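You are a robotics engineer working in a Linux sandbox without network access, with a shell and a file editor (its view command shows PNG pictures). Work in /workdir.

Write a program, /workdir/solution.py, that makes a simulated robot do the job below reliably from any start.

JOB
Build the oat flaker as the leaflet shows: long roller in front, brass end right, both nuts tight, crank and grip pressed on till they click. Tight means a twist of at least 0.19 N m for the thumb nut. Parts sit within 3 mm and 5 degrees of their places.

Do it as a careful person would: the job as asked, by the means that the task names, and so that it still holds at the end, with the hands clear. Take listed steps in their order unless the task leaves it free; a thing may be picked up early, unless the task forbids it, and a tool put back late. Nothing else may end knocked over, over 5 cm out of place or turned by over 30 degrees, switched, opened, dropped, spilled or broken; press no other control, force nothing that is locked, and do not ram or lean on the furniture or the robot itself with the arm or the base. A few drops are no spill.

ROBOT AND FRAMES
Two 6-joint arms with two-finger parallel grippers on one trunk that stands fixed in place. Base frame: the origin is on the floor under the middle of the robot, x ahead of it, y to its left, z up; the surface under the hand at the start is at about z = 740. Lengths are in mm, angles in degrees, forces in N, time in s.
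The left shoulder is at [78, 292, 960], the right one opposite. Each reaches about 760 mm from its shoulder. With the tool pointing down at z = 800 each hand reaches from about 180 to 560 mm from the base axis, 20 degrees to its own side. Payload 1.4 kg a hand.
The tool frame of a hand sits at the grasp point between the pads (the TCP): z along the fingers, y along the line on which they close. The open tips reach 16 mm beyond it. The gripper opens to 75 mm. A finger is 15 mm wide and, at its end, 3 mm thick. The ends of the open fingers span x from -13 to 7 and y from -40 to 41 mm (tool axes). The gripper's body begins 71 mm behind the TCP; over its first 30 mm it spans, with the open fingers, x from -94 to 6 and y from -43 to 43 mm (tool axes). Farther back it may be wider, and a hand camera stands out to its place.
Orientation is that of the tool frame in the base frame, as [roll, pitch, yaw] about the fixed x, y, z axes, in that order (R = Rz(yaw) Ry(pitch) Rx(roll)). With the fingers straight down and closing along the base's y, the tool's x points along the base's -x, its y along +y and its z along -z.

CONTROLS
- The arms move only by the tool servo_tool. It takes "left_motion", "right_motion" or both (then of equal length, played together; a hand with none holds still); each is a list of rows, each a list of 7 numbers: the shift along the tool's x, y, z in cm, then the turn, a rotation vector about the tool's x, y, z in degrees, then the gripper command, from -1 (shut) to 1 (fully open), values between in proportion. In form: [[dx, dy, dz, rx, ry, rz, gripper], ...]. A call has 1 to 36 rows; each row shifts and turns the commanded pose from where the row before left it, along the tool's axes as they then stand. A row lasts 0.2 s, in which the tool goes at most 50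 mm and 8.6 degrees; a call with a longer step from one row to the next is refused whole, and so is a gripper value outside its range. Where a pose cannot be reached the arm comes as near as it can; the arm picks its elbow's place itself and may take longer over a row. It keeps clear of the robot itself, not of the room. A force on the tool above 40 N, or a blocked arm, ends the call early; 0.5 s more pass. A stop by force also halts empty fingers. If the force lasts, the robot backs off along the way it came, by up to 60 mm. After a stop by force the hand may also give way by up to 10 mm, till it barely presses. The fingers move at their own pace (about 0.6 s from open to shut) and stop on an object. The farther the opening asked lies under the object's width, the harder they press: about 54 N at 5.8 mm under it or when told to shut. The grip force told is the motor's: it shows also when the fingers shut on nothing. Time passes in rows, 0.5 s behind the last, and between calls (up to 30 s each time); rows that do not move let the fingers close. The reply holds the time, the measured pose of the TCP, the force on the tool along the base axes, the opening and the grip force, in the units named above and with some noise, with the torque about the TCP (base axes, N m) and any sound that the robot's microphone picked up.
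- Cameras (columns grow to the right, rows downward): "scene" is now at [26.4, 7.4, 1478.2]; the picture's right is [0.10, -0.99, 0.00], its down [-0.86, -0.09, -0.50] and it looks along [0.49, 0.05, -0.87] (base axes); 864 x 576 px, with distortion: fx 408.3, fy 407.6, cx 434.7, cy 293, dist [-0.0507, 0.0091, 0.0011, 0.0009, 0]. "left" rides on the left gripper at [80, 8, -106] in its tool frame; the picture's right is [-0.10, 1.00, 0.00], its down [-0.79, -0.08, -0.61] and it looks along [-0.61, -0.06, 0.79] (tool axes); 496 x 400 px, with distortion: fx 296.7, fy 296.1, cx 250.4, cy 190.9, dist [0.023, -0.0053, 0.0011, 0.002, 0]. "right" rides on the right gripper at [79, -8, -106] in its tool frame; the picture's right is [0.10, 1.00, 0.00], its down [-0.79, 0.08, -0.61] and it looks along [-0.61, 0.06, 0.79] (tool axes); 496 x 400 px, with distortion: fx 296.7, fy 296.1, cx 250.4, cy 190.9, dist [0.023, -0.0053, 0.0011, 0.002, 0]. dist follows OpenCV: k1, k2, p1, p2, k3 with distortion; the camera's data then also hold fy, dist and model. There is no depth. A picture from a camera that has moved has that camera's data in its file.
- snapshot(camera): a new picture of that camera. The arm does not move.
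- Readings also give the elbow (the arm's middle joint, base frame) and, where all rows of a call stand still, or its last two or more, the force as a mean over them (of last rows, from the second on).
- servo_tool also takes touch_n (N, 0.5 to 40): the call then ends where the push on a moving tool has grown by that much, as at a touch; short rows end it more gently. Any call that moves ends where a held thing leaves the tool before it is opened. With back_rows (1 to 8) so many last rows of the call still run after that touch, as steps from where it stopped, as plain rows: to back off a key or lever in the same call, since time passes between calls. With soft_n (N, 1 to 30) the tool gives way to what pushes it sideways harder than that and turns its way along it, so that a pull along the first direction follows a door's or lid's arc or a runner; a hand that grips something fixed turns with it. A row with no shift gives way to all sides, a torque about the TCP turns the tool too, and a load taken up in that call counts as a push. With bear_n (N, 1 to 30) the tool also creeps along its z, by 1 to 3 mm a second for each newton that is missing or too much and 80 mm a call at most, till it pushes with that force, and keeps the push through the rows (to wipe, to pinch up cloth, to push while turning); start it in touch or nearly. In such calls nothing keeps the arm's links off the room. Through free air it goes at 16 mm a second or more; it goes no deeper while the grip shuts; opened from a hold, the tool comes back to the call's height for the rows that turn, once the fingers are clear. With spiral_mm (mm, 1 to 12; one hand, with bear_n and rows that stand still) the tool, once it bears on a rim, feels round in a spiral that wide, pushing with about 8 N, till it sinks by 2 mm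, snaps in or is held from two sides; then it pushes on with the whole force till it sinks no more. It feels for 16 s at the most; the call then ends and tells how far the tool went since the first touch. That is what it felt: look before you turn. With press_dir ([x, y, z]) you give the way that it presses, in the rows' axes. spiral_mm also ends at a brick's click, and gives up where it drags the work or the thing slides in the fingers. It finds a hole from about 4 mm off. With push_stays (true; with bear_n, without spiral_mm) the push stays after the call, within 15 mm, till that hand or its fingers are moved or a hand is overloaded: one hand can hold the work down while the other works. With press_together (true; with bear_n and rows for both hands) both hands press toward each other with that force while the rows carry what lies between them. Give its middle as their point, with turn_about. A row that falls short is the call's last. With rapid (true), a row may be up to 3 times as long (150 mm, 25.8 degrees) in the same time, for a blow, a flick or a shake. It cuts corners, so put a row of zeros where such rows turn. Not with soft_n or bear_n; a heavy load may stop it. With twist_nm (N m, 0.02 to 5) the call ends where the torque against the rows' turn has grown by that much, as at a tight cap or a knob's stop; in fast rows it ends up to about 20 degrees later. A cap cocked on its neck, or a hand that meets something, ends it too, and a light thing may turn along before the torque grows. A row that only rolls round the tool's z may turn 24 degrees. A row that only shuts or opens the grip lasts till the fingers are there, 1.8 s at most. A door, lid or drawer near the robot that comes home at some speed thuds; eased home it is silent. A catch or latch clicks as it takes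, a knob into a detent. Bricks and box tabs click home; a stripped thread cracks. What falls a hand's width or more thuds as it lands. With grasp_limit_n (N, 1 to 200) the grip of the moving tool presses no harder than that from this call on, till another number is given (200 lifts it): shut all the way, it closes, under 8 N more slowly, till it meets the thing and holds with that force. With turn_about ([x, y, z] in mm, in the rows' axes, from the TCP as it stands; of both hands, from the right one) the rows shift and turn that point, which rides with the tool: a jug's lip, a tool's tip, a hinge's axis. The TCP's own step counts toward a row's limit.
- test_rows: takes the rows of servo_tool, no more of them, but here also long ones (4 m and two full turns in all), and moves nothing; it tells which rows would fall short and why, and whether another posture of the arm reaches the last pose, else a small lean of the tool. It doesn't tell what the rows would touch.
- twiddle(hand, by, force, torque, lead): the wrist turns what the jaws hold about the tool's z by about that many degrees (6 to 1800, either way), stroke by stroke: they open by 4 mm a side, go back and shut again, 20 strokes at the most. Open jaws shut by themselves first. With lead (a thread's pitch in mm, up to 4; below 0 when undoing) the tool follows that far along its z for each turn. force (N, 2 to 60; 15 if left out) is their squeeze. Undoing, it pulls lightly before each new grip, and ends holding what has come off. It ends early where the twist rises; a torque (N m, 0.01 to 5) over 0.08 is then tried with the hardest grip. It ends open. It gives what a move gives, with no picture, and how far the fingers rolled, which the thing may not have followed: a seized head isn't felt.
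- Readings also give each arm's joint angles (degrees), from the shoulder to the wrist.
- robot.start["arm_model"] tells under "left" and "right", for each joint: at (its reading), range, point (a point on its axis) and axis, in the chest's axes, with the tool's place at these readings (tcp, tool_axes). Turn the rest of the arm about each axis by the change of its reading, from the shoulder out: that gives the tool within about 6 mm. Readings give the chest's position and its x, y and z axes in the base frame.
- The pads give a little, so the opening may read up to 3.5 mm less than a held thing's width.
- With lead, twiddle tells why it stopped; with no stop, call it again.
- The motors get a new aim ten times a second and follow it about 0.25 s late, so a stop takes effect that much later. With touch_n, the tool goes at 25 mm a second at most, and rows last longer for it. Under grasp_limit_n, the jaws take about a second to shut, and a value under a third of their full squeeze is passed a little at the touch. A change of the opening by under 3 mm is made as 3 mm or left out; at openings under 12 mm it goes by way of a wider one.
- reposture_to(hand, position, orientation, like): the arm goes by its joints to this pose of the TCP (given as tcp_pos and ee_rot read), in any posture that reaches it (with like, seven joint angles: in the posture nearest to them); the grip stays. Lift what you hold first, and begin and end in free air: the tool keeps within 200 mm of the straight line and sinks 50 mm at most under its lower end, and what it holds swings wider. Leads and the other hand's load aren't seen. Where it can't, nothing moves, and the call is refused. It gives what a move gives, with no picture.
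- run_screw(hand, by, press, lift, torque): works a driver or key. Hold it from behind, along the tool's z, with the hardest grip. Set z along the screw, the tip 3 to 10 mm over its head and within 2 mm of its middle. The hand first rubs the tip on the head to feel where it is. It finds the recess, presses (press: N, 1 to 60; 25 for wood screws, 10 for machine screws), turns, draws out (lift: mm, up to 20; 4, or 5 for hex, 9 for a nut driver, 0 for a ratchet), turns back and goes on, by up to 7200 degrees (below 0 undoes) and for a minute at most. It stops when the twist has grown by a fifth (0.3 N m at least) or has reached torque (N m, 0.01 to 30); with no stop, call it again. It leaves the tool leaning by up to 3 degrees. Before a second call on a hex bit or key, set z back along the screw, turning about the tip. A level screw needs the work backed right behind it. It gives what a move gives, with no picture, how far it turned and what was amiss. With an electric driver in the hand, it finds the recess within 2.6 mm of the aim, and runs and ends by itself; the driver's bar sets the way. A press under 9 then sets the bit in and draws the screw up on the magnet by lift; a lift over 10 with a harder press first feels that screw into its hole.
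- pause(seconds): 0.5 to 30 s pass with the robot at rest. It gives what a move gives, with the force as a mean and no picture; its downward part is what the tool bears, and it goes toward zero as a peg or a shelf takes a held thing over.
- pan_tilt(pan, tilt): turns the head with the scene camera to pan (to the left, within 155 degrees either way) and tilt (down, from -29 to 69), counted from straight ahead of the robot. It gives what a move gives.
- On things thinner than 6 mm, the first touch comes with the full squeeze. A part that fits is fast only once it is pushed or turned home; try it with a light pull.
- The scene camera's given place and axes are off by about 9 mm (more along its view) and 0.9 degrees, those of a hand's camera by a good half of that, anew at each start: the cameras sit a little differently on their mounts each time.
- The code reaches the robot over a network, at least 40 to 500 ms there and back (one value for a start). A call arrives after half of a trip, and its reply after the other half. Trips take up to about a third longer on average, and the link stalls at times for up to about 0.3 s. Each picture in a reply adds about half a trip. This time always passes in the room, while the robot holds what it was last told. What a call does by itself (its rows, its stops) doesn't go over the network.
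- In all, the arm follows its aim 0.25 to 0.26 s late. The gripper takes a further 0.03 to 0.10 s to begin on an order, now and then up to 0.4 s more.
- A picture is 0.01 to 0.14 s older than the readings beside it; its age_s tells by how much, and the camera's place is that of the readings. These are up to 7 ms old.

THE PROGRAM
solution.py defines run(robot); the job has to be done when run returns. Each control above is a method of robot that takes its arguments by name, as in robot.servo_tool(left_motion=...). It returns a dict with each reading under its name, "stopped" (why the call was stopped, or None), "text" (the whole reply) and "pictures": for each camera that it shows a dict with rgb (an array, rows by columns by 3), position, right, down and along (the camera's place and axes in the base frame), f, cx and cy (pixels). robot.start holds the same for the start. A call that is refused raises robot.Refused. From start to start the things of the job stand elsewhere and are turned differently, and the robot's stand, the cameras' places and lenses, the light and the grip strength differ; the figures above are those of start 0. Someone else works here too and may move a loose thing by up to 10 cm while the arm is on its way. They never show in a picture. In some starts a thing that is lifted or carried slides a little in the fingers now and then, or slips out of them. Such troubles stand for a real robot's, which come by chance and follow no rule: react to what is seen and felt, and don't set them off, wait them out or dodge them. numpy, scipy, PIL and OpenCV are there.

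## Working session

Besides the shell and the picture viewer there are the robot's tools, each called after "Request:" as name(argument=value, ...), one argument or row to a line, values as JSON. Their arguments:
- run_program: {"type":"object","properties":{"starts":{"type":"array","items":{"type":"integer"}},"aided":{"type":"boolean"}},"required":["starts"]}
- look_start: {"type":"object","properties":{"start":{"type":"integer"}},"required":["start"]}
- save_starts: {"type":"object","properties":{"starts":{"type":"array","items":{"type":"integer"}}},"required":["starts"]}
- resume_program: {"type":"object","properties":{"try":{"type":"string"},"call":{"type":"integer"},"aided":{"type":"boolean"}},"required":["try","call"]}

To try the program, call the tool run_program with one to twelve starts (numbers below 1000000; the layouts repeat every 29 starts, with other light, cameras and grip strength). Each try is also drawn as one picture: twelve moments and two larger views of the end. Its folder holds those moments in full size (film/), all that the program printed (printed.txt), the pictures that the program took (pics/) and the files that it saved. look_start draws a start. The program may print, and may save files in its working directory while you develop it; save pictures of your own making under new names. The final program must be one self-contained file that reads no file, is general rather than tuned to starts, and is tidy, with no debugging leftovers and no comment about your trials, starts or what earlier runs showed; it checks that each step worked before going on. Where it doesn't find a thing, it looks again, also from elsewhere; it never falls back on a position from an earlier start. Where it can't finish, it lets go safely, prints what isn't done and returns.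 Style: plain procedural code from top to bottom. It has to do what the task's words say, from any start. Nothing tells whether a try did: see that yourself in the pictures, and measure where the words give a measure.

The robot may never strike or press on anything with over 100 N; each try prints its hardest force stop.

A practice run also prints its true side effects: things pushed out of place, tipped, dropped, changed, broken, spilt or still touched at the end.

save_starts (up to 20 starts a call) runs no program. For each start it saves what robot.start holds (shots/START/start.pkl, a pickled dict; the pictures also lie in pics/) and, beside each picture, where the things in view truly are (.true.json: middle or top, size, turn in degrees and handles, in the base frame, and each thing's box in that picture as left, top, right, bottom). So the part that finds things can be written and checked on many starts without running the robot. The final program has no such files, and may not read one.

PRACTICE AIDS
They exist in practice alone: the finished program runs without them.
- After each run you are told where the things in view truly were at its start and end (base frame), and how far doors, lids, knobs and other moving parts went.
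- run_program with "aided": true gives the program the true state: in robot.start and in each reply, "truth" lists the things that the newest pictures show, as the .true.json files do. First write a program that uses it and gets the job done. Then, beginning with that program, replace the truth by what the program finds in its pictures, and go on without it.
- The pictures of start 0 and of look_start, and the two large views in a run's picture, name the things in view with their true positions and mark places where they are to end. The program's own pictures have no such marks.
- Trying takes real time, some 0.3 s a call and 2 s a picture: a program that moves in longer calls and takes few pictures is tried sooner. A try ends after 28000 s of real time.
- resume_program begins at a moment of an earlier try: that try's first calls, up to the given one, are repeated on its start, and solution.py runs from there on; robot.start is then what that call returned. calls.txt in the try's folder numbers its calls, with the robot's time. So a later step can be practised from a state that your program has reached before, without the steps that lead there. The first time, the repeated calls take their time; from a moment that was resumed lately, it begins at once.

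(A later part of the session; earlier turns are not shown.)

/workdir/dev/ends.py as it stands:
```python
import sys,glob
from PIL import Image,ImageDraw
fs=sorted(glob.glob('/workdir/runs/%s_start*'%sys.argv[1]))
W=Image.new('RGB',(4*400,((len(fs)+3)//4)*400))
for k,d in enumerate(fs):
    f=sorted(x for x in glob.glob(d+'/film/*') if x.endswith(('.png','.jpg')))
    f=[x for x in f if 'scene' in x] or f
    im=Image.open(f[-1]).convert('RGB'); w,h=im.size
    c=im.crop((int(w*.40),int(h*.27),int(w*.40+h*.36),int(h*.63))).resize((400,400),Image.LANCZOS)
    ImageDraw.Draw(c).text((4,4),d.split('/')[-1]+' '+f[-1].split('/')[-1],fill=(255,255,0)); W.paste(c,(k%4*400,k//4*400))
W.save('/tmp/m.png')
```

Request:
run_program(
  starts=[250,239,237,232,233,235,240,242,244,252,255,259],
)

```text
start 250: the program ran to its end; ended at 2669 s after 1102 calls; force stops 0; side effects: none; picture: runs/029_start250/film.png
truly, at the start (base frame, mm): flaker base middle [561.0, 149.0, 815.0], turned -84.0 degrees; flaker cheek middle [582.0, 324.0, 792.0], turned -81.0 degrees; bearing keeper middle [384.0, 417.0, 752.0], turned -3.0 degrees; bronze bearing middle [389.0, -91.0, 755.0], turned -109.0 degrees; bronze bearing middle [394.0, 170.0, 755.0], turned -172.0 degrees; bearing keeper middle [745.0, 534.0, 752.0], turned 7.0 degrees; bronze bearing middle [394.0, 5.0, 755.0], turned 40.0 degrees; bronze bearing middle [416.0, 217.0, 755.0], turned 150.0 degrees; long roller middle [448.0, 461.0, 768.0], turned -179.0 degrees; short roller middle [518.0, 475.0, 768.0], turned -179.0 degrees; flaker deck middle [662.0, -63.0, 744.0], turned -98.0 degrees; flaker hopper middle [737.0, -235.0, 784.0], turned 140.0 degrees; flaker hopper lid middle [503.0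, -189.0, 757.0], turned -92.0 degrees; flake box middle [499.0, -58.0, 762.0], turned -99.0 degrees; thumb nut middle [445.0, 146.0, 748.0], turned -102.0 degrees; thumb nut middle [386.0, 65.0, 748.0], turned -176.0 degrees
truly, at the end (base frame, mm): flaker base middle [408.0, 100.0, 815.0], turned -89.0 degrees; flaker cheek middle [407.0, 146.0, 806.0], turned -89.0 degrees; bearing keeper middle [407.0, 145.0, 858.0], turned -89.0 degrees; bronze bearing middle [388.0, 146.0, 844.0], turned -88.0 degrees; flaker cheek middle [409.0, 55.0, 806.0], turned -89.0 degrees; bearing keeper middle [409.0, 55.0, 858.0], turned 91.0 degrees; bronze bearing middle [391.0, 55.0, 844.0], turned -88.0 degrees; long roller middle [390.0, 89.0, 841.0], turned -178.0 degrees; short roller middle [426.0, 102.0, 841.0], turned 1.0 degrees; flaker deck middle [408.0, 100.0, 875.0], turned -88.0 degrees; flaker hopper middle [409.0, 101.0, 915.0], turned -88.0 degrees; flaker hopper lid middle [409.0, 101.0, 969.0], turned -88.0 degrees; flake box middle [400.0, 100.0, 782.0], turned -89.0 degrees; thumb nut middle [409.0, 55.0, 887.0], turned -47.0 degrees; crank arm middle [394.0, 2.0, 811.0], turned 2.0 degrees; crank grip middle [396.0, -18.0, 779.0], turned -178.0 degrees
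deck: the deck has to be taken another way
nut 1: tight, at a twist of 0.34 N m
nut: stopped in row 5 (right hand): the held thing left the tool; the commanded pose is now the measured one
nut 2: tight, at a twist of 0.35 N m
crank: clicked home
grip: clicked home
done

start 239: the program ran to its end; ended at 3538 s after 1234 calls; force stops 1, the hardest at 53 N; side effects: none; picture: runs/029_start239/film.png
truly, at the start (base frame, mm): flaker base middle [545.0, 57.0, 815.0], turned 119.0 degrees; flaker cheek middle [588.0, 216.0, 792.0], turned -88.0 degrees; bearing keeper middle [654.0, 329.0, 752.0], turned -178.0 degrees; bronze bearing middle [500.0, 209.0, 755.0], turned -135.0 degrees; bronze bearing middle [396.0, 5.0, 755.0], turned 6.0 degrees; flaker cheek middle [567.0, 299.0, 792.0], turned -68.0 degrees; bearing keeper middle [598.0, 494.0, 752.0], turned 171.0 degrees; bronze bearing middle [354.0, 151.0, 755.0], turned 37.0 degrees; bronze bearing middle [567.0, 394.0, 755.0], turned -72.0 degrees; long roller middle [340.0, 327.0, 768.0], turned -175.0 degrees; short roller middle [409.0, 346.0, 768.0], turned -175.0 degrees; flaker deck middle [597.0, -146.0, 744.0], turned -77.0 degrees; flaker hopper middle [790.0, -289.0, 784.0], turned -137.0 degrees; flaker hopper lid middle [497.0, -341.0, 757.0], turned 4.0 degrees; flake box middle [399.0, -186.0, 762.0], turned -175.0 degrees; thumb nut middle [400.0, 94.0, 748.0], turned 72.0 degrees
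truly, at the end (base frame, mm): flaker base middle [392.0, 14.0, 815.0], turned -91.0 degrees; flaker cheek middle [393.0, 59.0, 806.0], turned -91.0 degrees; bearing keeper middle [391.0, -30.0, 858.0], turned 89.0 degrees; flaker cheek middle [391.0, -31.0, 806.0], turned -92.0 degrees; bearing keeper middle [392.0, 60.0, 858.0], turned 89.0 degrees; bronze bearing middle [372.0, -30.0, 844.0], turned -92.0 degrees; long roller middle [373.0, 4.0, 841.0], turned 179.0 degrees; short roller middle [410.0, 14.0, 841.0], turned 179.0 degrees; flaker deck middle [392.0, 15.0, 875.0], turned -91.0 degrees; flaker hopper middle [392.0, 14.0, 915.0], turned -92.0 degrees; flaker hopper lid middle [392.0, 15.0, 969.0], turned 88.0 degrees; flake box middle [383.0, 14.0, 782.0], turned -92.0 degrees; thumb nut middle [391.0, -31.0, 887.0], turned 45.0 degrees; thumb nut middle [393.0, 59.0, 887.0], turned -54.0 degrees; crank arm middle [373.0, -83.0, 811.0], turned -1.0 degrees; crank grip middle [374.0, -104.0, 779.0], turned 179.0 degrees
base: a pose was out of reach
base: stopped in row 1 (right hand): the force on the tool passed its limit at 53 N (the readings are from after the stop); the commanded pose is now the measured one
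bearing: the bearing 2 was not where it had been seen
nut 1: tight, at a twist of 0.36 N m
nut 2: tight, at a twist of 0.34 N m
crank: clicked home
grip: clicked home
hopper: the hopper was not where it had been seen
hopper: the hopper was not where it had been seen
hopper: the hopper was not where it had been seen
hopper: the hopper was not where it had been seen
hopper: the hopper was not where it had been seen
hopper: the hopper was not where it had been seen
hopper: the hopper was not where it had been seen
hopper: no hopper is to be seen
hopper: the hopper was not where it had been seen
hopper: the fingers missed the hopper
done

start 237: the program ran to its end; ended at 2540 s after 1024 calls; force stops 0; side effects: none; picture: runs/029_start237/film.png
truly, at the start (base frame, mm): flaker base middle [445.0, 99.0, 815.0], turned 102.0 degrees; flaker cheek middle [567.0, 275.0, 792.0], turned -81.0 degrees; bearing keeper middle [526.0, 411.0, 752.0], turned -89.0 degrees; bronze bearing middle [299.0, -43.0, 755.0], turned 22.0 degrees; bronze bearing middle [269.0, 67.0, 755.0], turned 178.0 degrees; flaker cheek middle [498.0, 348.0, 792.0], turned -89.0 degrees; bearing keeper middle [641.0, 503.0, 752.0], turned 39.0 degrees; bronze bearing middle [460.0, 267.0, 755.0], turned -2.0 degrees; bronze bearing middle [262.0, 112.0, 755.0], turned 4.0 degrees; long roller middle [324.0, 334.0, 768.0], turned -172.0 degrees; short roller middle [392.0, 356.0, 768.0], turned -172.0 degrees; flaker deck middle [566.0, -91.0, 744.0], turned -97.0 degrees; flaker hopper middle [574.0, -331.0, 784.0], turned 49.0 degrees; flaker hopper lid middle [410.0, -361.0, 757.0], turned -109.0 degrees; flake box middle [385.0, -151.0, 762.0], turned -105.0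 degrees; thumb nut middle [313.0, 125.0, 748.0], turned -65.0 degrees
truly, at the end (base frame, mm): flaker base middle [408.0, 56.0, 815.0], turned -94.0 degrees; flaker cheek middle [412.0, 101.0, 806.0], turned -94.0 degrees; bearing keeper middle [412.0, 101.0, 858.0], turned -94.0 degrees; bronze bearing middle [386.0, 13.0, 844.0], turned -94.0 degrees; flaker cheek middle [405.0, 12.0, 806.0], turned -94.0 degrees; bearing keeper middle [405.0, 12.0, 858.0], turned 86.0 degrees; long roller middle [389.0, 47.0, 841.0], turned -4.0 degrees; short roller middle [427.0, 57.0, 841.0], turned -5.0 degrees; flaker deck middle [409.0, 57.0, 875.0], turned -94.0 degrees; flaker hopper middle [409.0, 57.0, 915.0], turned 86.0 degrees; flaker hopper lid middle [409.0, 57.0, 969.0], turned -94.0 degrees; flake box middle [400.0, 56.0, 782.0], turned -94.0 degrees; thumb nut middle [405.0, 12.0, 887.0], turned 24.0 degrees; crank arm middle [384.0, -40.0, 811.0], turned -4.0 degrees; crank grip middle [384.0, -61.0, 779.0], turned 176.0 degrees; roller rest middle [354.0, 351.0, 755.0], turned -82.0 degrees
nut 2: tight, at a twist of 0.33 N m
nut 1: tight, at a twist of 0.37 N m
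crank: clicked home
grip: clicked home
done

start 232: the program ran to its end; ended at 2313 s after 974 calls; force stops 0; side effects: none; picture: runs/029_start232/film.png
truly, at the start (base frame, mm): flaker base middle [518.0, 130.0, 815.0], turned -93.0 degrees; flaker cheek middle [567.0, 280.0, 792.0], turned -74.0 degrees; bearing keeper middle [621.0, 536.0, 752.0], turned 29.0 degrees; bronze bearing middle [356.0, 242.0, 755.0], turned 10.0 degrees; bronze bearing middle [289.0, 181.0, 755.0], turned 7.0 degrees; flaker cheek middle [520.0, 399.0, 792.0], turned -123.0 degrees; bearing keeper middle [469.0, 569.0, 752.0], turned 37.0 degrees; bronze bearing middle [309.0, 46.0, 755.0], turned 145.0 degrees; bronze bearing middle [402.0, 216.0, 755.0], turned 19.0 degrees; long roller middle [359.0, 359.0, 768.0], turned 179.0 degrees; short roller middle [429.0, 371.0, 768.0], turned 179.0 degrees; flaker deck middle [545.0, -72.0, 744.0], turned -90.0 degrees; flaker hopper middle [548.0, -241.0, 784.0], turned -149.0 degrees; flaker hopper lid middle [389.0, -270.0, 757.0], turned 113.0 degrees; flake box middle [389.0, -135.0, 762.0], turned 80.0 degrees; thumb nut middle [361.0, 131.0, 748.0], turned -62.0 degrees
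truly, at the end (base frame, mm): flaker base middle [402.0, 97.0, 815.0], turned -93.0 degrees; flaker cheek middle [405.0, 142.0, 806.0], turned -93.0 degrees; bearing keeper middle [400.0, 52.0, 858.0], turned 87.0 degrees; flaker cheek middle [400.0, 52.0, 806.0], turned -93.0 degrees; bearing keeper middle [405.0, 142.0, 858.0], turned 87.0 degrees; bronze bearing middle [381.0, 53.0, 844.0], turned 87.0 degrees; bronze bearing middle [387.0, 144.0, 844.0], turned 87.0 degrees; long roller middle [383.0, 87.0, 841.0], turned 177.0 degrees; short roller middle [421.0, 97.0, 841.0], turned -3.0 degrees; flaker deck middle [403.0, 98.0, 875.0], turned -93.0 degrees; flaker hopper middle [403.0, 98.0, 915.0], turned -93.0 degrees; flaker hopper lid middle [403.0, 98.0, 969.0], turned 87.0 degrees; flake box middle [394.0, 97.0, 782.0], turned -93.0 degrees; thumb nut middle [400.0, 52.0, 887.0], turned -149.0 degrees; crank arm middle [379.0, 0.0, 811.0], turned -3.0 degrees; crank grip middle [380.0, -20.0, 779.0], turned -3.0 degrees
keeper: the keeper 1 was not where it had been seen
nut: stopped in row 5 (left hand): the held thing left the tool; the commanded pose is now the measured one
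nut 2: tight, at a twist of 0.33 N m
nut 1: tight, at a twist of 0.36 N m
crank: clicked home
grip: clicked home
done

start 233: the program ran to its end; ended at 2671 s after 1122 calls; force stops 0; side effects: none; picture: runs/029_start233/film.png
truly, at the start (base frame, mm): flaker base middle [527.0, 81.0, 815.0], turned -92.0 degrees; flaker cheek middle [564.0, 213.0, 792.0], turned -88.0 degrees; bearing keeper middle [710.0, 431.0, 752.0], turned 138.0 degrees; bronze bearing middle [473.0, 227.0, 755.0], turned 40.0 degrees; bronze bearing middle [355.0, 204.0, 755.0], turned 157.0 degrees; flaker cheek middle [566.0, 291.0, 792.0], turned -63.0 degrees; bearing keeper middle [578.0, 463.0, 752.0], turned 42.0 degrees; bronze bearing middle [363.0, 63.0, 755.0], turned 137.0 degrees; bronze bearing middle [377.0, -42.0, 755.0], turned 4.0 degrees; long roller middle [353.0, 321.0, 768.0], turned -175.0 degrees; short roller middle [421.0, 340.0, 768.0], turned -175.0 degrees; flaker deck middle [584.0, -134.0, 744.0], turned -82.0 degrees; flaker hopper middle [563.0, -275.0, 784.0], turned -101.0 degrees; flaker hopper lid middle [428.0, -293.0, 757.0], turned -25.0 degrees; flake box middle [430.0, -161.0, 762.0], turned -92.0 degrees; thumb nut middle [370.0, -2.0, 748.0], turned -91.0 degrees
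truly, at the end (base frame, mm): flaker base middle [399.0, 36.0, 815.0], turned -95.0 degrees; flaker cheek middle [404.0, 81.0, 806.0], turned -95.0 degrees; bearing keeper middle [395.0, -9.0, 858.0], turned 85.0 degrees; flaker cheek middle [395.0, -9.0, 806.0], turned -96.0 degrees; bearing keeper middle [404.0, 81.0, 858.0], turned 84.0 degrees; bronze bearing middle [386.0, 83.0, 844.0], turned 85.0 degrees; bronze bearing middle [377.0, -7.0, 844.0], turned -95.0 degrees; long roller middle [380.0, 27.0, 841.0], turned 175.0 degrees; short roller middle [418.0, 35.0, 841.0], turned -6.0 degrees; flaker deck middle [399.0, 36.0, 875.0], turned -95.0 degrees; flaker hopper middle [399.0, 36.0, 915.0], turned -95.0 degrees; flaker hopper lid middle [399.0, 36.0, 969.0], turned -95.0 degrees; flake box middle [391.0, 37.0, 782.0], turned -95.0 degrees; thumb nut middle [395.0, -8.0, 887.0], turned -128.0 degrees; crank arm middle [374.0, -60.0, 811.0], turned -5.0 degrees; crank grip middle [374.0, -80.0, 779.0], turned 175.0 degrees
deck: the deck would not go in
nut 2: tight, at a twist of 0.36 N m
nut 1: tight, at a twist of 0.36 N m
crank: clicked home
grip: clicked home
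done

start 235: the program ran to its end; ended at 3678 s after 1437 calls; force stops 0; side effects: none; picture: runs/029_start235/film.png
truly, at the start (base frame, mm): flaker base middle [568.0, 21.0, 815.0], turned 1.0 degrees; flaker cheek middle [617.0, 168.0, 792.0], turned -81.0 degrees; bearing keeper middle [485.0, 420.0, 752.0], turned -151.0 degrees; bronze bearing middle [395.0, 99.0, 755.0], turned -18.0 degrees; bronze bearing middle [328.0, 156.0, 755.0], turned 166.0 degrees; flaker cheek middle [627.0, 251.0, 792.0], turned -82.0 degrees; bearing keeper middle [598.0, 456.0, 752.0], turned -58.0 degrees; bronze bearing middle [430.0, -63.0, 755.0], turned -143.0 degrees; bronze bearing middle [528.0, 153.0, 755.0], turned 108.0 degrees; long roller middle [400.0, 260.0, 768.0], turned 168.0 degrees; short roller middle [471.0, 258.0, 768.0], turned 168.0 degrees; flaker deck middle [558.0, -187.0, 744.0], turned 68.0 degrees; flaker hopper middle [639.0, -352.0, 784.0], turned -129.0 degrees; flaker hopper lid middle [446.0, -408.0, 757.0], turned -151.0 degrees; flake box middle [382.0, -265.0, 762.0], turned -3.0 degrees; thumb nut middle [379.0, 18.0, 748.0], turned -107.0 degrees
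truly, at the end (base frame, mm): flaker base middle [402.0, 23.0, 815.0], turned -88.0 degrees; flaker cheek middle [400.0, 68.0, 806.0], turned -88.0 degrees; bearing keeper middle [400.0, 69.0, 858.0], turned -88.0 degrees; bronze bearing middle [382.0, 68.0, 844.0], turned 92.0 degrees; bronze bearing middle [385.0, -22.0, 844.0], turned 92.0 degrees; flaker cheek middle [403.0, -22.0, 806.0], turned -88.0 degrees; bearing keeper middle [403.0, -22.0, 858.0], turned -88.0 degrees; long roller middle [383.0, 12.0, 841.0], turned -178.0 degrees; short roller middle [420.0, 24.0, 841.0], turned 2.0 degrees; flaker deck middle [402.0, 23.0, 875.0], turned 92.0 degrees; flaker hopper middle [402.0, 23.0, 915.0], turned -88.0 degrees; flaker hopper lid middle [402.0, 24.0, 969.0], turned -88.0 degrees; flake box middle [393.0, 22.0, 782.0], turned -88.0 degrees; thumb nut middle [400.0, 68.0, 887.0], turned -100.0 degrees; thumb nut middle [403.0, -22.0, 887.0], turned -105.0 degrees; crank arm middle [388.0, -75.0, 811.0], turned 2.0 degrees
cheek: the cheek 2 would not go in
bearing: the bearing 4 would not go in
bearing: the bearing 4 would not go in
nut 2: tight, at a twist of 0.34 N m
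nut 1: tight, at a twist of 0.37 N m
crank: clicked home
grip: the grip would not go in
grip: clicked home
done

start 240: the program ran to its end; ended at 2467 s after 1003 calls; force stops 0; side effects: none; picture: runs/029_start240/film.png
truly, at the start (base frame, mm): flaker base middle [542.0, 84.0, 815.0], turned 94.0 degrees; flaker cheek middle [566.0, 262.0, 792.0], turned -96.0 degrees; bearing keeper middle [404.0, 490.0, 752.0], turned -104.0 degrees; bronze bearing middle [416.0, 209.0, 755.0], turned 51.0 degrees; bronze bearing middle [272.0, 293.0, 755.0], turned -147.0 degrees; flaker cheek middle [572.0, 359.0, 792.0], turned -74.0 degrees; bearing keeper middle [658.0, 463.0, 752.0], turned 3.0 degrees; bronze bearing middle [288.0, 342.0, 755.0], turned -11.0 degrees; bronze bearing middle [374.0, 110.0, 755.0], turned -113.0 degrees; long roller middle [351.0, 335.0, 768.0], turned -171.0 degrees; short roller middle [418.0, 359.0, 768.0], turned -171.0 degrees; flaker deck middle [555.0, -106.0, 744.0], turned -82.0 degrees; flaker hopper middle [602.0, -294.0, 784.0], turned 166.0 degrees; flaker hopper lid middle [445.0, -267.0, 757.0], turned -153.0 degrees; flake box middle [296.0, -220.0, 762.0], turned 176.0 degrees; thumb nut middle [309.0, 113.0, 748.0], turned -79.0 degrees
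truly, at the end (base frame, mm): flaker base middle [389.0, 68.0, 815.0], turned -92.0 degrees; flaker cheek middle [391.0, 113.0, 806.0], turned -92.0 degrees; bearing keeper middle [391.0, 113.0, 858.0], turned -92.0 degrees; bronze bearing middle [373.0, 114.0, 844.0], turned -92.0 degrees; flaker cheek middle [388.0, 23.0, 806.0], turned -92.0 degrees; bearing keeper middle [388.0, 23.0, 858.0], turned -91.0 degrees; bronze bearing middle [369.0, 23.0, 844.0], turned -92.0 degrees; long roller middle [371.0, 57.0, 841.0], turned 178.0 degrees; short roller middle [408.0, 69.0, 841.0], turned -2.0 degrees; flaker deck middle [390.0, 68.0, 875.0], turned -92.0 degrees; flaker hopper middle [390.0, 67.0, 915.0], turned -92.0 degrees; flaker hopper lid middle [390.0, 68.0, 969.0], turned -92.0 degrees; flake box middle [381.0, 68.0, 782.0], turned -92.0 degrees; thumb nut middle [388.0, 23.0, 887.0], turned 11.0 degrees; thumb nut middle [391.0, 113.0, 887.0], turned -127.0 degrees; crank arm middle [368.0, -30.0, 811.0], turned 177.0 degrees
nut 1: tight, at a twist of 0.34 N m
nut 2: tight, at a twist of 0.33 N m
crank: clicked home
grip: clicked home
done

start 242: the program ran to its end; ended at 2689 s after 1091 calls; force stops 0; side effects: none; picture: runs/029_start242/film.png
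truly, at the start (base frame, mm): flaker base middle [525.0, 200.0, 815.0], turned -90.0 degrees; flaker cheek middle [556.0, 358.0, 792.0], turned -86.0 degrees; bearing keeper middle [616.0, 588.0, 752.0], turned 173.0 degrees; bronze bearing middle [460.0, 396.0, 755.0], turned 119.0 degrees; bronze bearing middle [627.0, 260.0, 755.0], turned -142.0 degrees; flaker cheek middle [582.0, 422.0, 792.0], turned -94.0 degrees; bearing keeper middle [772.0, 472.0, 752.0], turned -3.0 degrees; bronze bearing middle [344.0, 308.0, 755.0], turned -13.0 degrees; bronze bearing middle [344.0, 64.0, 755.0], turned -5.0 degrees; long roller middle [414.0, 518.0, 768.0], turned 174.0 degrees; short roller middle [485.0, 523.0, 768.0], turned 174.0 degrees; flaker deck middle [594.0, -13.0, 744.0], turned -90.0 degrees; flaker hopper middle [628.0, -242.0, 784.0], turned -2.0 degrees; flaker hopper lid middle [425.0, -129.0, 757.0], turned -90.0 degrees; flake box middle [404.0, -20.0, 762.0], turned -82.0 degrees; thumb nut middle [397.0, 256.0, 748.0], turned -112.0 degrees
truly, at the end (base frame, mm): flaker base middle [383.0, 42.0, 815.0], turned -86.0 degrees; flaker cheek middle [380.0, 87.0, 806.0], turned -87.0 degrees; bearing keeper middle [385.0, -3.0, 858.0], turned 94.0 degrees; bronze bearing middle [367.0, -4.0, 844.0], turned 93.0 degrees; flaker cheek middle [385.0, -3.0, 806.0], turned -86.0 degrees; bearing keeper middle [380.0, 87.0, 858.0], turned -86.0 degrees; bronze bearing middle [362.0, 86.0, 844.0], turned 93.0 degrees; long roller middle [365.0, 30.0, 841.0], turned -177.0 degrees; short roller middle [402.0, 43.0, 841.0], turned 3.0 degrees; flaker deck middle [383.0, 42.0, 875.0], turned -86.0 degrees; flaker hopper middle [382.0, 42.0, 915.0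], turned 94.0 degrees; flaker hopper lid middle [382.0, 42.0, 969.0], turned -86.0 degrees; flake box middle [374.0, 41.0, 782.0], turned -86.0 degrees; thumb nut middle [385.0, -3.0, 887.0], turned -84.0 degrees; crank arm middle [372.0, -57.0, 811.0], turned 4.0 degrees; crank grip middle [375.0, -77.0, 779.0], turned -176.0 degrees
keeper: the keeper 2 was not where it had been seen
nut 2: tight, at a twist of 0.34 N m
nut 1: tight, at a twist of 0.34 N m
crank: clicked home
grip: clicked home
done

start 244: the program ran to its end; ended at 1271 s after 542 calls; force stops 0; side effects: none; picture: runs/029_start244/film.png
truly, at the start (base frame, mm): flaker base middle [539.0, 134.0, 815.0], turned -85.0 degrees; flaker cheek middle [609.0, 273.0, 792.0], turned -90.0 degrees; bearing keeper middle [568.0, 427.0, 752.0], turned -117.0 degrees; bronze bearing middle [320.0, -109.0, 755.0], turned -108.0 degrees; bronze bearing middle [411.0, 203.0, 755.0], turned -59.0 degrees; flaker cheek middle [607.0, 308.0, 792.0], turned -92.0 degrees; bearing keeper middle [671.0, 491.0, 752.0], turned 16.0 degrees; bronze bearing middle [423.0, 148.0, 755.0], turned -75.0 degrees; bronze bearing middle [410.0, 37.0, 755.0], turned -176.0 degrees; long roller middle [381.0, 357.0, 768.0], turned 180.0 degrees; short roller middle [451.0, 370.0, 768.0], turned 180.0 degrees; flaker deck middle [570.0, -75.0, 744.0], turned -87.0 degrees; flaker hopper lid middle [507.0, -309.0, 757.0], turned -109.0 degrees; flake box middle [429.0, -124.0, 762.0], turned -86.0 degrees; thumb nut middle [338.0, 97.0, 748.0], turned -179.0 degrees; thumb nut middle [332.0, 7.0, 748.0], turned 92.0 degrees
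truly, at the end (base frame, mm): flaker base middle [404.0, 99.0, 815.0], turned -93.0 degrees; flaker cheek middle [406.0, 144.0, 806.0], turned -93.0 degrees; bearing keeper middle [406.0, 143.0, 858.0], turned -94.0 degrees; bronze bearing middle [425.0, 143.0, 844.0], turned -93.0 degrees; bronze bearing middle [388.0, 145.0, 844.0], turned -93.0 degrees; flaker cheek middle [401.0, 53.0, 806.0], turned -93.0 degrees; bearing keeper middle [396.0, 523.0, 758.0], turned 144.0 degrees; bronze bearing middle [383.0, 55.0, 844.0], turned -93.0 degrees; bronze bearing middle [420.0, 53.0, 844.0], turned 87.0 degrees; long roller middle [385.0, 88.0, 841.0], turned 177.0 degrees; short roller middle [422.0, 98.0, 841.0], turned -3.0 degrees; flaker deck middle [570.0, -75.0, 744.0], turned -87.0 degrees; flaker hopper middle [784.0, -189.0, 784.0], turned 151.0 degrees; flaker hopper lid middle [507.0, -309.0, 757.0], turned -109.0 degrees; flake box middle [429.0, -124.0, 762.0], turned -86.0 degrees; thumb nut middle [351.0, -230.0, 748.0], turned -150.0 degrees
base: the nut 1 was not where it had been seen
keeper: the left hand met something
keeper: the left hand met something
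keeper: the left hand met something
keeper: the left hand met something
keeper: the left hand met something
keeper: the left hand met something
keeper: the left hand met something
keeper: the left hand met something
keeper: stopped in row 6 (left hand): the held thing left the tool; the commanded pose is now the measured one
keeper: a pose was out of reach
keeper: the keeper 1 was not where it had been seen
keeper: the left hand met something
keeper: the left hand met something
keeper: the left hand met something
not done: keeper, deck, nut, nut, crank, grip, hopper, lid, box

start 252: the program ran to its end; ended at 2773 s after 1017 calls; force stops 0; side effects: none; picture: runs/029_start252/film.png
truly, at the start (base frame, mm): flaker base middle [528.0, 51.0, 815.0], turned -92.0 degrees; flaker cheek middle [513.0, 249.0, 792.0], turned -69.0 degrees; bearing keeper middle [590.0, 431.0, 752.0], turned -176.0 degrees; bronze bearing middle [321.0, -119.0, 755.0], turned 162.0 degrees; bronze bearing middle [512.0, 356.0, 755.0], turned -37.0 degrees; flaker cheek middle [543.0, 313.0, 792.0], turned -91.0 degrees; bearing keeper middle [588.0, 559.0, 752.0], turned -105.0 degrees; bronze bearing middle [508.0, 185.0, 755.0], turned 147.0 degrees; bronze bearing middle [342.0, 136.0, 755.0], turned 140.0 degrees; long roller middle [336.0, 349.0, 768.0], turned -177.0 degrees; short roller middle [405.0, 366.0, 768.0], turned -177.0 degrees; flaker deck middle [570.0, -134.0, 744.0], turned 88.0 degrees; flaker hopper middle [614.0, -295.0, 784.0], turned -10.0 degrees; flaker hopper lid middle [458.0, -264.0, 757.0], turned -93.0 degrees; flake box middle [397.0, -93.0, 762.0], turned 179.0 degrees; thumb nut middle [419.0, 91.0, 748.0], turned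 -101.0 degrees
truly, at the end (base frame, mm): flaker base middle [391.0, 35.0, 815.0], turned -92.0 degrees; flaker cheek middle [393.0, 80.0, 806.0], turned -92.0 degrees; bearing keeper middle [389.0, -10.0, 858.0], turned 88.0 degrees; bronze bearing middle [370.0, -9.0, 844.0], turned -92.0 degrees; flaker cheek middle [389.0, -10.0, 806.0], turned -92.0 degrees; bearing keeper middle [393.0, 80.0, 858.0], turned -93.0 degrees; long roller middle [372.0, 25.0, 841.0], turned -2.0 degrees; short roller middle [409.0, 36.0, 841.0], turned -3.0 degrees; flaker deck middle [391.0, 35.0, 875.0], turned 87.0 degrees; flaker hopper middle [391.0, 35.0, 915.0], turned 87.0 degrees; flaker hopper lid middle [391.0, 35.0, 969.0], turned -93.0 degrees; flake box middle [383.0, 35.0, 782.0], turned -92.0 degrees; thumb nut middle [393.0, 80.0, 887.0], turned -112.0 degrees; thumb nut middle [389.0, -10.0, 887.0], turned -97.0 degrees; crank arm middle [368.0, -62.0, 811.0], turned 172.0 degrees; crank grip middle [367.0, -83.0, 779.0], turned 178.0 degrees
nut 1: tight, at a twist of 0.37 N m
nut 2: tight, at a twist of 0.35 N m
crank: clicked home
grip: clicked home
done

start 255: the program ran to its end; ended at 2778 s after 1061 calls; force stops 0; side effects: none; picture: runs/029_start255/film.png
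truly, at the start (base frame, mm): flaker base middle [569.0, 48.0, 815.0], turned -93.0 degrees; flaker cheek middle [560.0, 201.0, 792.0], turned -108.0 degrees; bearing keeper middle [455.0, 433.0, 752.0], turned 90.0 degrees; bronze bearing middle [337.0, -169.0, 755.0], turned -137.0 degrees; bronze bearing middle [445.0, 18.0, 755.0], turned -135.0 degrees; flaker cheek middle [555.0, 269.0, 792.0], turned -81.0 degrees; bearing keeper middle [641.0, 454.0, 752.0], turned -103.0 degrees; bronze bearing middle [457.0, 190.0, 755.0], turned -167.0 degrees; bronze bearing middle [338.0, 117.0, 755.0], turned 125.0 degrees; long roller middle [381.0, 307.0, 768.0], turned 180.0 degrees; short roller middle [451.0, 320.0, 768.0], turned 180.0 degrees; flaker deck middle [580.0, -140.0, 744.0], turned -91.0 degrees; flaker hopper middle [768.0, -167.0, 784.0], turned 115.0 degrees; flaker hopper lid middle [491.0, -351.0, 757.0], turned 98.0 degrees; flake box middle [436.0, -170.0, 762.0], turned -90.0 degrees; thumb nut middle [378.0, 50.0, 748.0], turned 44.0 degrees
truly, at the end (base frame, mm): flaker base middle [410.0, 53.0, 815.0], turned -90.0 degrees; flaker cheek middle [410.0, 98.0, 806.0], turned -91.0 degrees; bearing keeper middle [410.0, 98.0, 858.0], turned 89.0 degrees; bronze bearing middle [391.0, 9.0, 844.0], turned 89.0 degrees; flaker cheek middle [409.0, 8.0, 806.0], turned -91.0 degrees; bearing keeper middle [409.0, 9.0, 858.0], turned -91.0 degrees; long roller middle [391.0, 42.0, 841.0], turned 179.0 degrees; short roller middle [429.0, 53.0, 841.0], turned 179.0 degrees; flaker deck middle [410.0, 54.0, 875.0], turned -90.0 degrees; flaker hopper middle [410.0, 54.0, 915.0], turned 90.0 degrees; flaker hopper lid middle [411.0, 54.0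, 969.0], turned 90.0 degrees; flake box middle [401.0, 53.0, 782.0], turned -90.0 degrees; thumb nut middle [409.0, 8.0, 887.0], turned 30.0 degrees; thumb nut middle [410.0, 98.0, 887.0], turned -131.0 degrees; crank arm middle [392.0, -45.0, 811.0], turned 0.0 degrees; crank grip middle [394.0, -65.0, 779.0], turned 179.0 degrees
bearing: stopped in row 6 (left hand): the held thing left the tool; the commanded pose is now the measured one
bearing: the bearing 3 was not where it had been seen
nut 1: tight, at a twist of 0.35 N m
nut 2: tight, at a twist of 0.36 N m
crank: clicked home
grip: clicked home
lid: stopped in row 13 (right hand): the held thing left the tool; the commanded pose is now the measured one
done

start 259: the program ran to its end; ended at 2648 s after 1119 calls; force stops 0; side effects: none; picture: runs/029_start259/film.png
truly, at the start (base frame, mm): flaker base middle [459.0, 165.0, 815.0], turned -98.0 degrees; flaker cheek middle [540.0, 316.0, 792.0], turned -93.0 degrees; bronze bearing middle [588.0, 101.0, 755.0], turned -78.0 degrees; bronze bearing middle [435.0, 324.0, 755.0], turned -114.0 degrees; flaker cheek middle [545.0, 361.0, 792.0], turned -97.0 degrees; bearing keeper middle [471.0, 407.0, 752.0], turned -88.0 degrees; bronze bearing middle [316.0, 81.0, 755.0], turned 3.0 degrees; bronze bearing middle [368.0, 531.0, 755.0], turned -175.0 degrees; long roller middle [286.0, 377.0, 768.0], turned -178.0 degrees; short roller middle [356.0, 392.0, 768.0], turned -178.0 degrees; flaker deck middle [514.0, -45.0, 744.0], turned -81.0 degrees; flaker hopper middle [607.0, -279.0, 784.0], turned -98.0 degrees; flaker hopper lid middle [470.0, -212.0, 757.0], turned -116.0 degrees; flake box middle [375.0, -87.0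, 762.0], turned 91.0 degrees; thumb nut middle [289.0, 197.0, 748.0], turned 65.0 degrees; thumb nut middle [293.0, 1.0, 748.0], turned 129.0 degrees
truly, at the end (base frame, mm): flaker base middle [405.0, 56.0, 815.0], turned -95.0 degrees; flaker cheek middle [409.0, 101.0, 806.0], turned -95.0 degrees; bearing keeper middle [401.0, 11.0, 858.0], turned -95.0 degrees; bronze bearing middle [383.0, 13.0, 844.0], turned -95.0 degrees; flaker cheek middle [401.0, 11.0, 806.0], turned -95.0 degrees; bearing keeper middle [409.0, 100.0, 858.0], turned -95.0 degrees; long roller middle [386.0, 46.0, 841.0], turned -5.0 degrees; short roller middle [424.0, 54.0, 841.0], turned 175.0 degrees; flaker deck middle [406.0, 55.0, 875.0], turned -95.0 degrees; flaker hopper middle [406.0, 55.0, 915.0], turned -95.0 degrees; flaker hopper lid middle [406.0, 55.0, 969.0], turned -95.0 degrees; flake box middle [397.0, 56.0, 782.0], turned -95.0 degrees; thumb nut middle [401.0, 11.0, 887.0], turned -40.0 degrees; thumb nut middle [409.0, 100.0, 887.0], turned 87.0 degrees; crank arm middle [376.0, -40.0, 811.0], turned 175.0 degrees; crank grip middle [372.0, -60.0, 779.0], turned 175.0 degrees
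bearing: the bearing 2 was not where it had been seen
nut 2: tight, at a twist of 0.33 N m
nut 1: tight, at a twist of 0.35 N m
crank: clicked home
grip: the grip would not go in
grip: clicked home
done
```

```bash
cd /workdir && python3 dev/ends.py 029 2>&1 | tail -3
```

```text
(no output)
```

View /tmp/m.png

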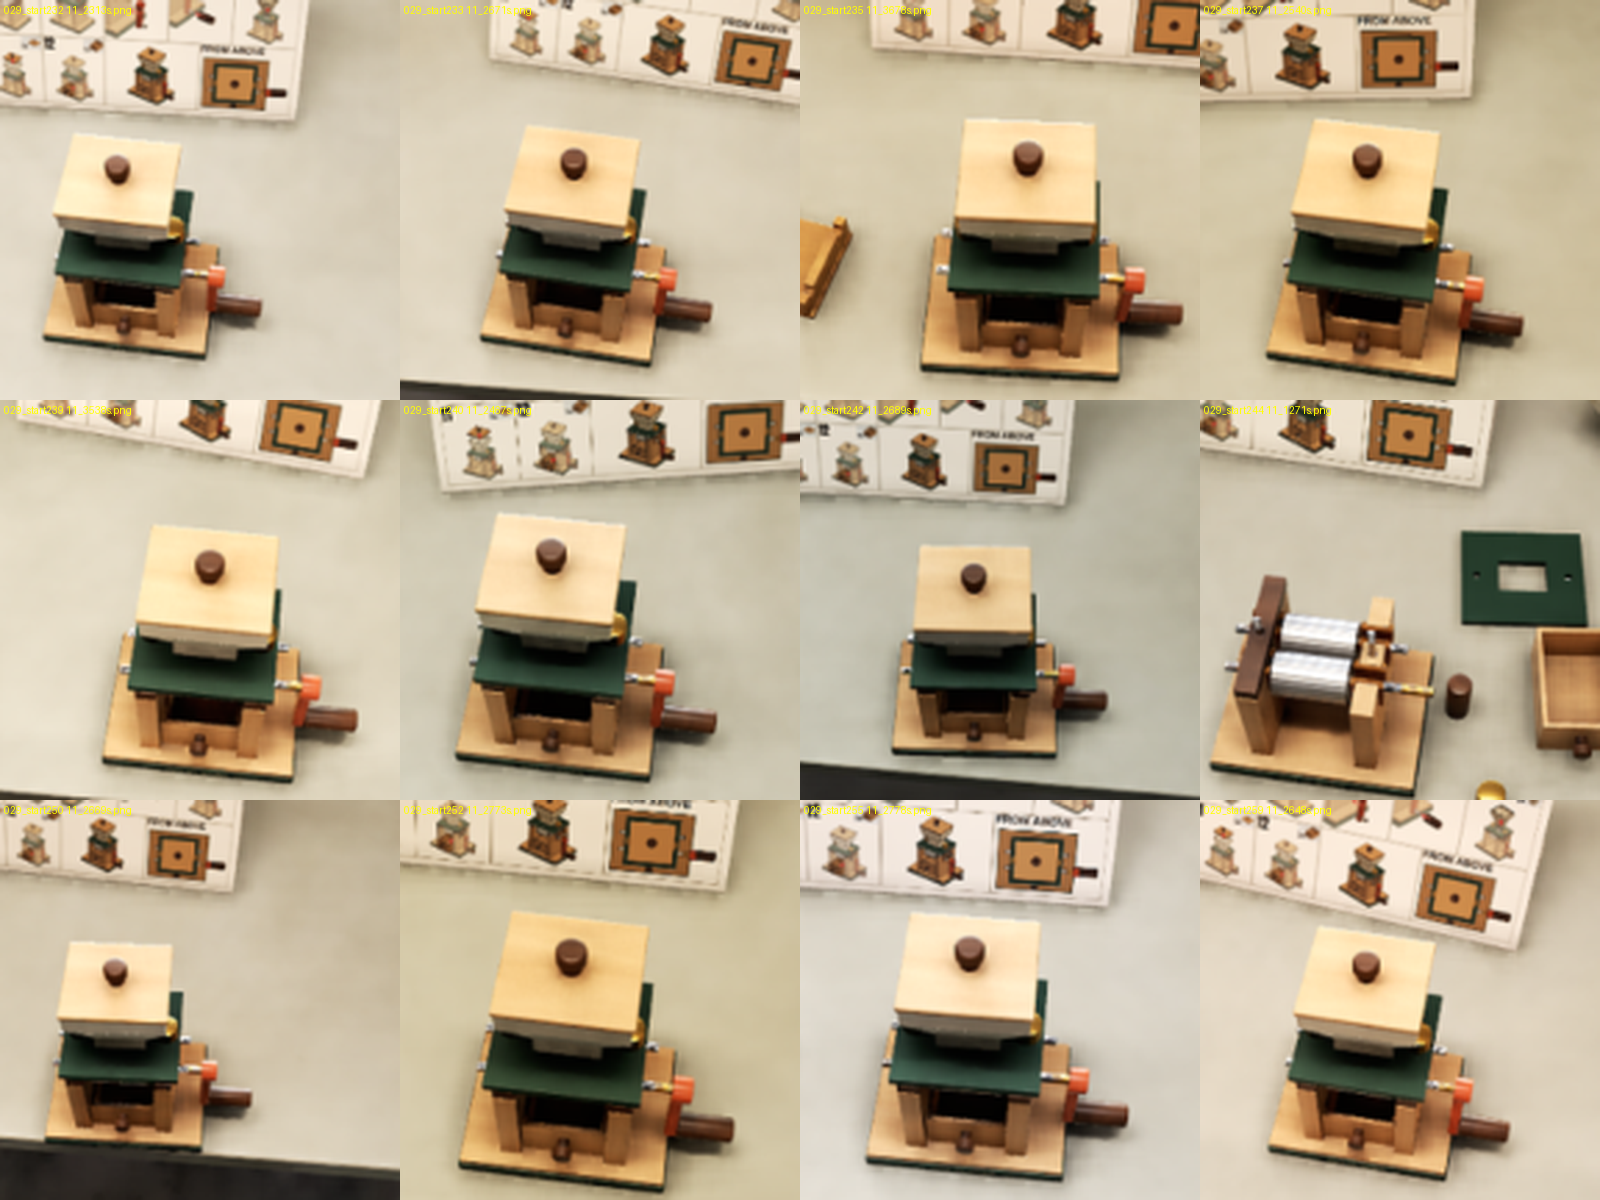

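```bash
cd /workdir && cat src/g_move.py; cat /tmp/cams.py
```

```text
# ------------------------------------------------------------------ moving

class Mishap(Exception):
    """A step did not go as meant and has to be tried again."""


PLATFORM = hull_of([box((-100, 160), 420, (700, 862)), *[rod(2, (60, 300 * s), 55, (862, 1010), n=12) for s in BOTH]], 15.0)
MAST = hull_of([box((-70, 60), 60, (862, 1550))], 15.0)
CEILING = 1270.0
PARKED = {hand: shift(220, 520 * SIDE[hand], 1010) @ turn(2, 40 * SIDE[hand]) @ DOWN for hand in HANDS}
OTHER = dict(left="right", right="left")
LOW_POINTS = {hand: np.vstack([PALM["points"][:8] + (0, 0, 4), apply(MOUNT[hand], LENS["points"]) + (5, 0, 0)]) for hand in HANDS}
dice = np.random.default_rng(0)


def reading_in(reply, hand):
    roll, pitch, yaw = reply[hand + "_ee_rot"]
    return shift(*reply[hand + "_tcp_pos"]) @ turn(2, yaw) @ turn(1, pitch) @ turn(0, roll)


def note_sound(reply):
    belief["clicked"] |= any(word in str(reply.get("heard")) for word in ("snap", "click"))


def note_reply(reply):
    for hand, arm in arms.items():
        note_reading(hand, reading_in(reply, hand))
        arm.update(width=reply[hand + "_grip_width"], force=np.array(reply[hand + "_ft_force"]), torque=np.array(reply[hand + "_torque"]))
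    note_sound(reply)


def slack(hand, T):
    """How many degrees the tightest joint has to spare with the tool truly at T; below zero T is out of reach."""
    error, foot = arms[hand]["error"], shoulder(hand)
    q = joints_for(hand, foot @ inv(twist(error[15:21])) @ inv(foot) @ T) - np.degrees(error[:6])
    return np.minimum(q - JOINT_LOW, JOINT_HIGH - q).min(-1)


def shun(hand, T):
    """Notes a tool pose that led to a mishap, so that the next plan favours other postures."""
    arms[hand]["shunned"].append(joints_for(hand, T))


def bounded(items):
    """Shapes with their poses, berths and bounding boxes."""
    points = [apply(T, shape["points"]) for shape, T, _ in items]
    return dict(items=items, low=np.array([P.min(0) for P in points]), high=np.array([P.max(0) for P in points]))


def load_of(hand, T):
    name = arms[hand]["holds"]
    return [(PARTS[things[name]["kind"]], T @ things[name]["local"], 0.0)] if name else []


def surroundings(hand, skip=(), idle=None, span=0.0):
    """All that a hand must keep clear of. `idle` is where the other hand will be, and `span` the width of what it will hold there."""
    other = OTHER[hand]
    T, span = (where(other), arms[other]["span"]) if idle is None else (idle, span)
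    items = [(PARTS[thing["kind"]], where(name), 12.0 if name == "leaflet" or not thing["found"] else 0.0) for name, thing in things.items()
             if (thing["found"] or thing["lingers"]) and name not in skip and thing["parent"] != hand]
    arm = [(shape, U, 2 + 1.5 * berth if span else 12 + berth) for shape, U, berth in robot_shapes(other, T, span or 75)]
    return bounded(items + [(PLATFORM, EYE, 0.0), (MAST, EYE, 0.0)] + arm)


def room(shapes, world, most, floor=TABLE):
    """The least distance from the shapes to the world and the table, as far as it is under `most`."""
    for shape, T, berth in shapes:
        P = apply(T, shape["points"])
        low, high = P.min(0), P.max(0)
        most = min(most, low[2] - floor - berth)
        for k in np.flatnonzero(((world["low"] < high + most + berth + 22) & (world["high"] > low - most - berth - 22)).all(1)):
            other, U, more = world["items"][k]
            if (world["low"][k] < high + most + berth + more).all() and (world["high"][k] > low - most - berth - more).all():
                most = min(most, clearance(other, U, shape, T, most + berth + more + 0.01) - berth - more)
        if most < -1:
            break
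    return most


def play(robot, paths, **options):
    """Sends each hand through its list of aims, one a row, with the opening that is set for it."""
    count = max(len(path) for path in paths.values())
    for first in range(0, count, 36):
        rows = {}
        for hand, path in paths.items():
            arm, rows[hand + "_motion"] = arms[hand], []
            for k in range(first, min(first + 36, count)):
                aim = path[min(k, len(path) - 1)]
                step = untwist(inv(arm["aim"]) @ aim)
                rows[hand + "_motion"].append([*map(float, step[:3] / 10), *map(float, np.degrees(step[3:])), float(arm["opening"] / 37.5 - 1)])
                arm["aim"] = arm["aim"] @ twist(step)
        reply = robot.servo_tool(**rows, **options)
        note_reply(reply)
        lost = [hand for hand, arm in arms.items() if arm["holds"] and (
            arm["width"] < 0.3 * arm["span"] - 0.5 or "(%s hand): the held thing left" % hand in (reply["stopped"] or ""))]
        if lost or reply["stopped"] or "out of reach" in reply["text"]:
            for hand in paths:
                arms[hand]["aim"] = arms[hand]["reading"]
            for hand in lost:
                lose(arms[hand]["holds"])
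                arms[hand].update(holds=None, span=0.0)
            raise Mishap(reply["stopped"] or ("a part slipped out" if lost else "a pose was out of reach"))
    return reply


def lose(name):
    """Notes that a part is no longer where it was believed to be, and may lie on any side. Unless it fell, it may linger there."""
    things[name].update(found=False, fell=True, lingers=things[name]["parent"] not in HANDS)
    lay(name, where(name))


def line(A, B, step, degrees=7.0):
    """Poses along the straight way from A to B, with shorter steps toward the end."""
    distance, angle = gap(A, B)
    n = int(max(distance / step, angle / degrees) * 1.3) + 1
    return [blend(A, B, 1 - (1 - (k + 1) / n) ** 1.3) for k in range(n)]


def joint_aim(hand, goal):
    """The joint angles to aim at, so that the tool truly comes to the goal."""
    return joints_for(hand, reading_for(hand, goal)) + arms[hand]["trail"]


def note_trail(hand, share=1.0):
    """Notes by how much the joints of a hand trail their aims: all of it in free air, a share of it where it might touch something."""
    arm = arms[hand]
    arm["trail"] = arm["trail"] + share * (joints_for(hand, arm["aim"]) - joints_for(hand, arm["reading"]) - arm["trail"])
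    if share == 1:
        arm["free"] = arm["trail"]


def play_joints(robot, rows, **options):
    """Sends each hand through its rows of joint angles."""
    paths = {hand: [arms[hand]["aim"]] for hand in rows}
    for row in zip(*rows.values()):
        goals = {hand: chain(hand, q)[-1] for hand, q in zip(rows, row)}
        count = 1 + int(max(max(np.divide(gap(paths[hand][-1], T), (45, 8.3))) for hand, T in goals.items()))
        for hand, T in goals.items():
            paths[hand] += [blend(paths[hand][-1], T, (k + 1) / count) for k in range(count)]
    return play(robot, {hand: path[1:] for hand, path in paths.items()}, **options)


def glide(robot, hand, goal, step=12.0, shake=False):
    """Moves the tool straight to a goal. A fading shake at the end frees the joints of their friction."""
    rows = [joint_aim(hand, T) for T in line(where(hand), goal, step)]
    if shake:
        rows = rows[:-1] + [rows[-1] + size * FRICTION for size in np.repeat([1.6, -1.35, 1.1, -0.8, 0.5], 2)] + rows[-1:]
    play_joints(robot, {hand: rows})


def settle(robot, hand, goal, mm=1.2, degrees=0.8, tries=2):
    """Brings the tool closely to a goal in free air."""
    arm = arms[hand]
    for _ in range(tries):
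        glide(robot, hand, goal, 9, True)
        distance, angle = gap(where(hand), goal)
        if gap(chain(hand, joints_for(hand, arm["reading"]) + arm["free"])[-1], arm["aim"])[0] > 15:
            arm["trail"] = arm["free"]
            relax(robot, hand)
            raise Mishap("the %s hand met something" % hand)
        note_trail(hand, 0.95 if distance > 2 else 0.6)
        if distance < mm and angle < degrees:
            return


def lead_for(hand, T, point, force, torque=0.0):
    """By how much the aims of the soft joints have to lead for the tool at T to bear on a point with a force (N) and torque (N mm)."""
    frames = chain(hand, joints_for(hand, T))
    return np.array([F[:3, axis] @ (np.cross(point - F[:3, 3], force) + torque) for F, axis in zip(frames, JOINT_AXES)]) / STIFFNESS


def bearing_on(hand, T, point, force, torque=0.0):
    """The joint angles to aim at, so that the tool stays at T while it bears on a point."""
    return joint_aim(hand, T) + lead_for(hand, T, point, force, torque)


def relax(robot, *hands):
    """Lets hands stop pushing."""
    play_joints(robot, {hand: np.linspace(joints_for(hand, arms[hand]["aim"]), joint_aim(hand, where(hand)), 4)[1:] for hand in hands})


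def set_opening(robot, hand, opening, squeeze=200):
    arms[hand]["opening"] = min(opening, 75.0)
    play(robot, {hand: [arms[hand]["aim"]] * 3}, grasp_limit_n=squeeze)


def route(hand, goal, width, berth):
    """Joint angles to pass through on a way to the goal that keeps a berth from all things, or None."""
    world, start = surroundings(hand), where(hand)

    def shapes(T):
        return load_of(hand, T) + robot_shapes(hand, T, width)

    ends = [(T, room(shapes(T), world, berth + 2)) for T in (start, goal)]

    def free(a, b):
        n = int(np.abs(b - a) @ (0.4, 0.4, 0.3, 0.2, 0.2, 0.15) / 1.2) + 1
        for k in sorted(range(1, n + 1), key=lambda k: -(k & -k)):
            T = chain(hand, a + (b - a) * k / n)[-1]
            need = min(berth, *[least - 1.5 + berth / 120 * np.dot(gap(T, end), (1, 1.5)) for end, least in ends])
            if room(shapes(T), world, need) < need:
                return False
        return True

    def raised(q, by, nod):
        return np.clip(q + (0, -by, 0, by * nod, 0, 0), JOINT_LOW, JOINT_HIGH)

    def shortened(corners):
        for i, j in sorted(itertools.combinations(range(len(corners)), 2), key=lambda pair: pair[0] - pair[1]):
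            if j > i + 2 and free(corners[i], corners[j]):
                return shortened(corners[:i + 1] + corners[j:])
        return corners

    a, b = joints_for(hand, start), joints_for(hand, goal)
    if free(a, b):
        return [a, b]
    trees = [[[a]], [[b]]]
    lifts = [(by, nod) for by in (10, 20, 32) for nod in (1, 0)]
    for n in range(300):
        own, far = trees[n % 2], trees[1 - n % 2]
        if n < 2 * len(lifts):
            path = own[0]
            q = raised(path[-1], *lifts[n // 2])
        else:
            path = own[dice.integers(len(own))]
            q = raised(path[-1] + dice.normal(size=6) * (12, 8, 14, 16, 16, 25) * dice.uniform(0.2, 1.5), dice.uniform(0, 15), dice.uniform())
        if chain(hand, q)[-1][2, 3] < CEILING and free(path[-1], q):
            own.append(path + [q])
            for other in sorted(far, key=lambda other: np.abs(other[-1] - q).sum() - 30 * (len(other) > 1))[:2]:
                if free(q, other[-1]):
                    whole = own[-1] + other[::-1]
                    return shortened(whole[::-1] if n % 2 else whole)
    return None


def travel(robot, hand, goal, opening=None):
    """Moves a hand round all that is in its way, and sets its opening meanwhile."""
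    arm = arms[hand]
    width = arm["span"] if arm["holds"] else max(arm["width"], opening or 0)
    corners = route(hand, goal, width, 18.0) or route(hand, goal, width, 10.0) or route(hand, goal, width, 5.0)
    if not corners:
        shun(hand, goal)
        raise Mishap("no free way for the %s hand" % hand)
    if opening is not None:
        arm["opening"] = min(opening, 75.0)
    if gap(arm["aim"], arm["reading"])[0] > 5:
        arm["aim"] = arm["reading"]
    corners = [joints_for(hand, arm["aim"])] + [joints_for(hand, reading_for(hand, chain(hand, q)[-1])) for q in corners[1:]]
    path, fastest = [arm["aim"]], 30.0 if arm["holds"] else 45.0
    for a, b in zip(corners, corners[1:]):
        poses = [chain(hand, q)[-1] for q in np.linspace(a, b, 2 + int(np.abs(b - a).max() / 0.6))]
        for T, after in zip(poses[1:], poses[2:]):
            distance, angle = gap(path[-1], after)
            if distance > min(fastest, 10 + 0.6 * min(gap(T, end)[0] for end in (poses[0], poses[-1]))) or angle > 8:
                path.append(T)
        path.append(poses[-1])
    arm["exit"] = None
    play(robot, {hand: path[1:] + path[-1:]})
    arm["exit"] = goal
    note_trail(hand)


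def travel_shut(robot, hand, goal):
    arms[hand]["hold"] = dict(opening=0)
    set_opening(robot, hand, 0)
    travel(robot, hand, goal)


def park(robot, hand, opening=None):
    if gap(where(hand), PARKED[hand])[0] > 30:
        travel(robot, hand, PARKED[hand], opening)
import sys,glob,json,numpy as np
ns={}; exec(open('/workdir/solution.py').read(),ns); globals().update(ns)
R=sys.argv[1]; a,b=int(sys.argv[2]),int(sys.argv[3])
np.set_printoptions(precision=0,suppress=True,linewidth=200)
for f in sorted(glob.glob('/workdir/runs/%s/pics/*.json'%R),key=lambda f:int(f.split('/')[-1].split('_')[0])):
    n,c=f.split('/')[-1][:-5].split('_'); n=int(n)
    if not a<=n<=b or c=='scene': continue
    d=json.load(open(f)); C=np.eye(4); C[:3,:3]=np.array([d['right'],d['down'],d['along']]).T; C[:3,3]=d['position']
    T=C@inv(MOUNT[c]); print(n,c,T[:3,3],'z',T[:3,2]*100,'q',joints_for(c,T))
```

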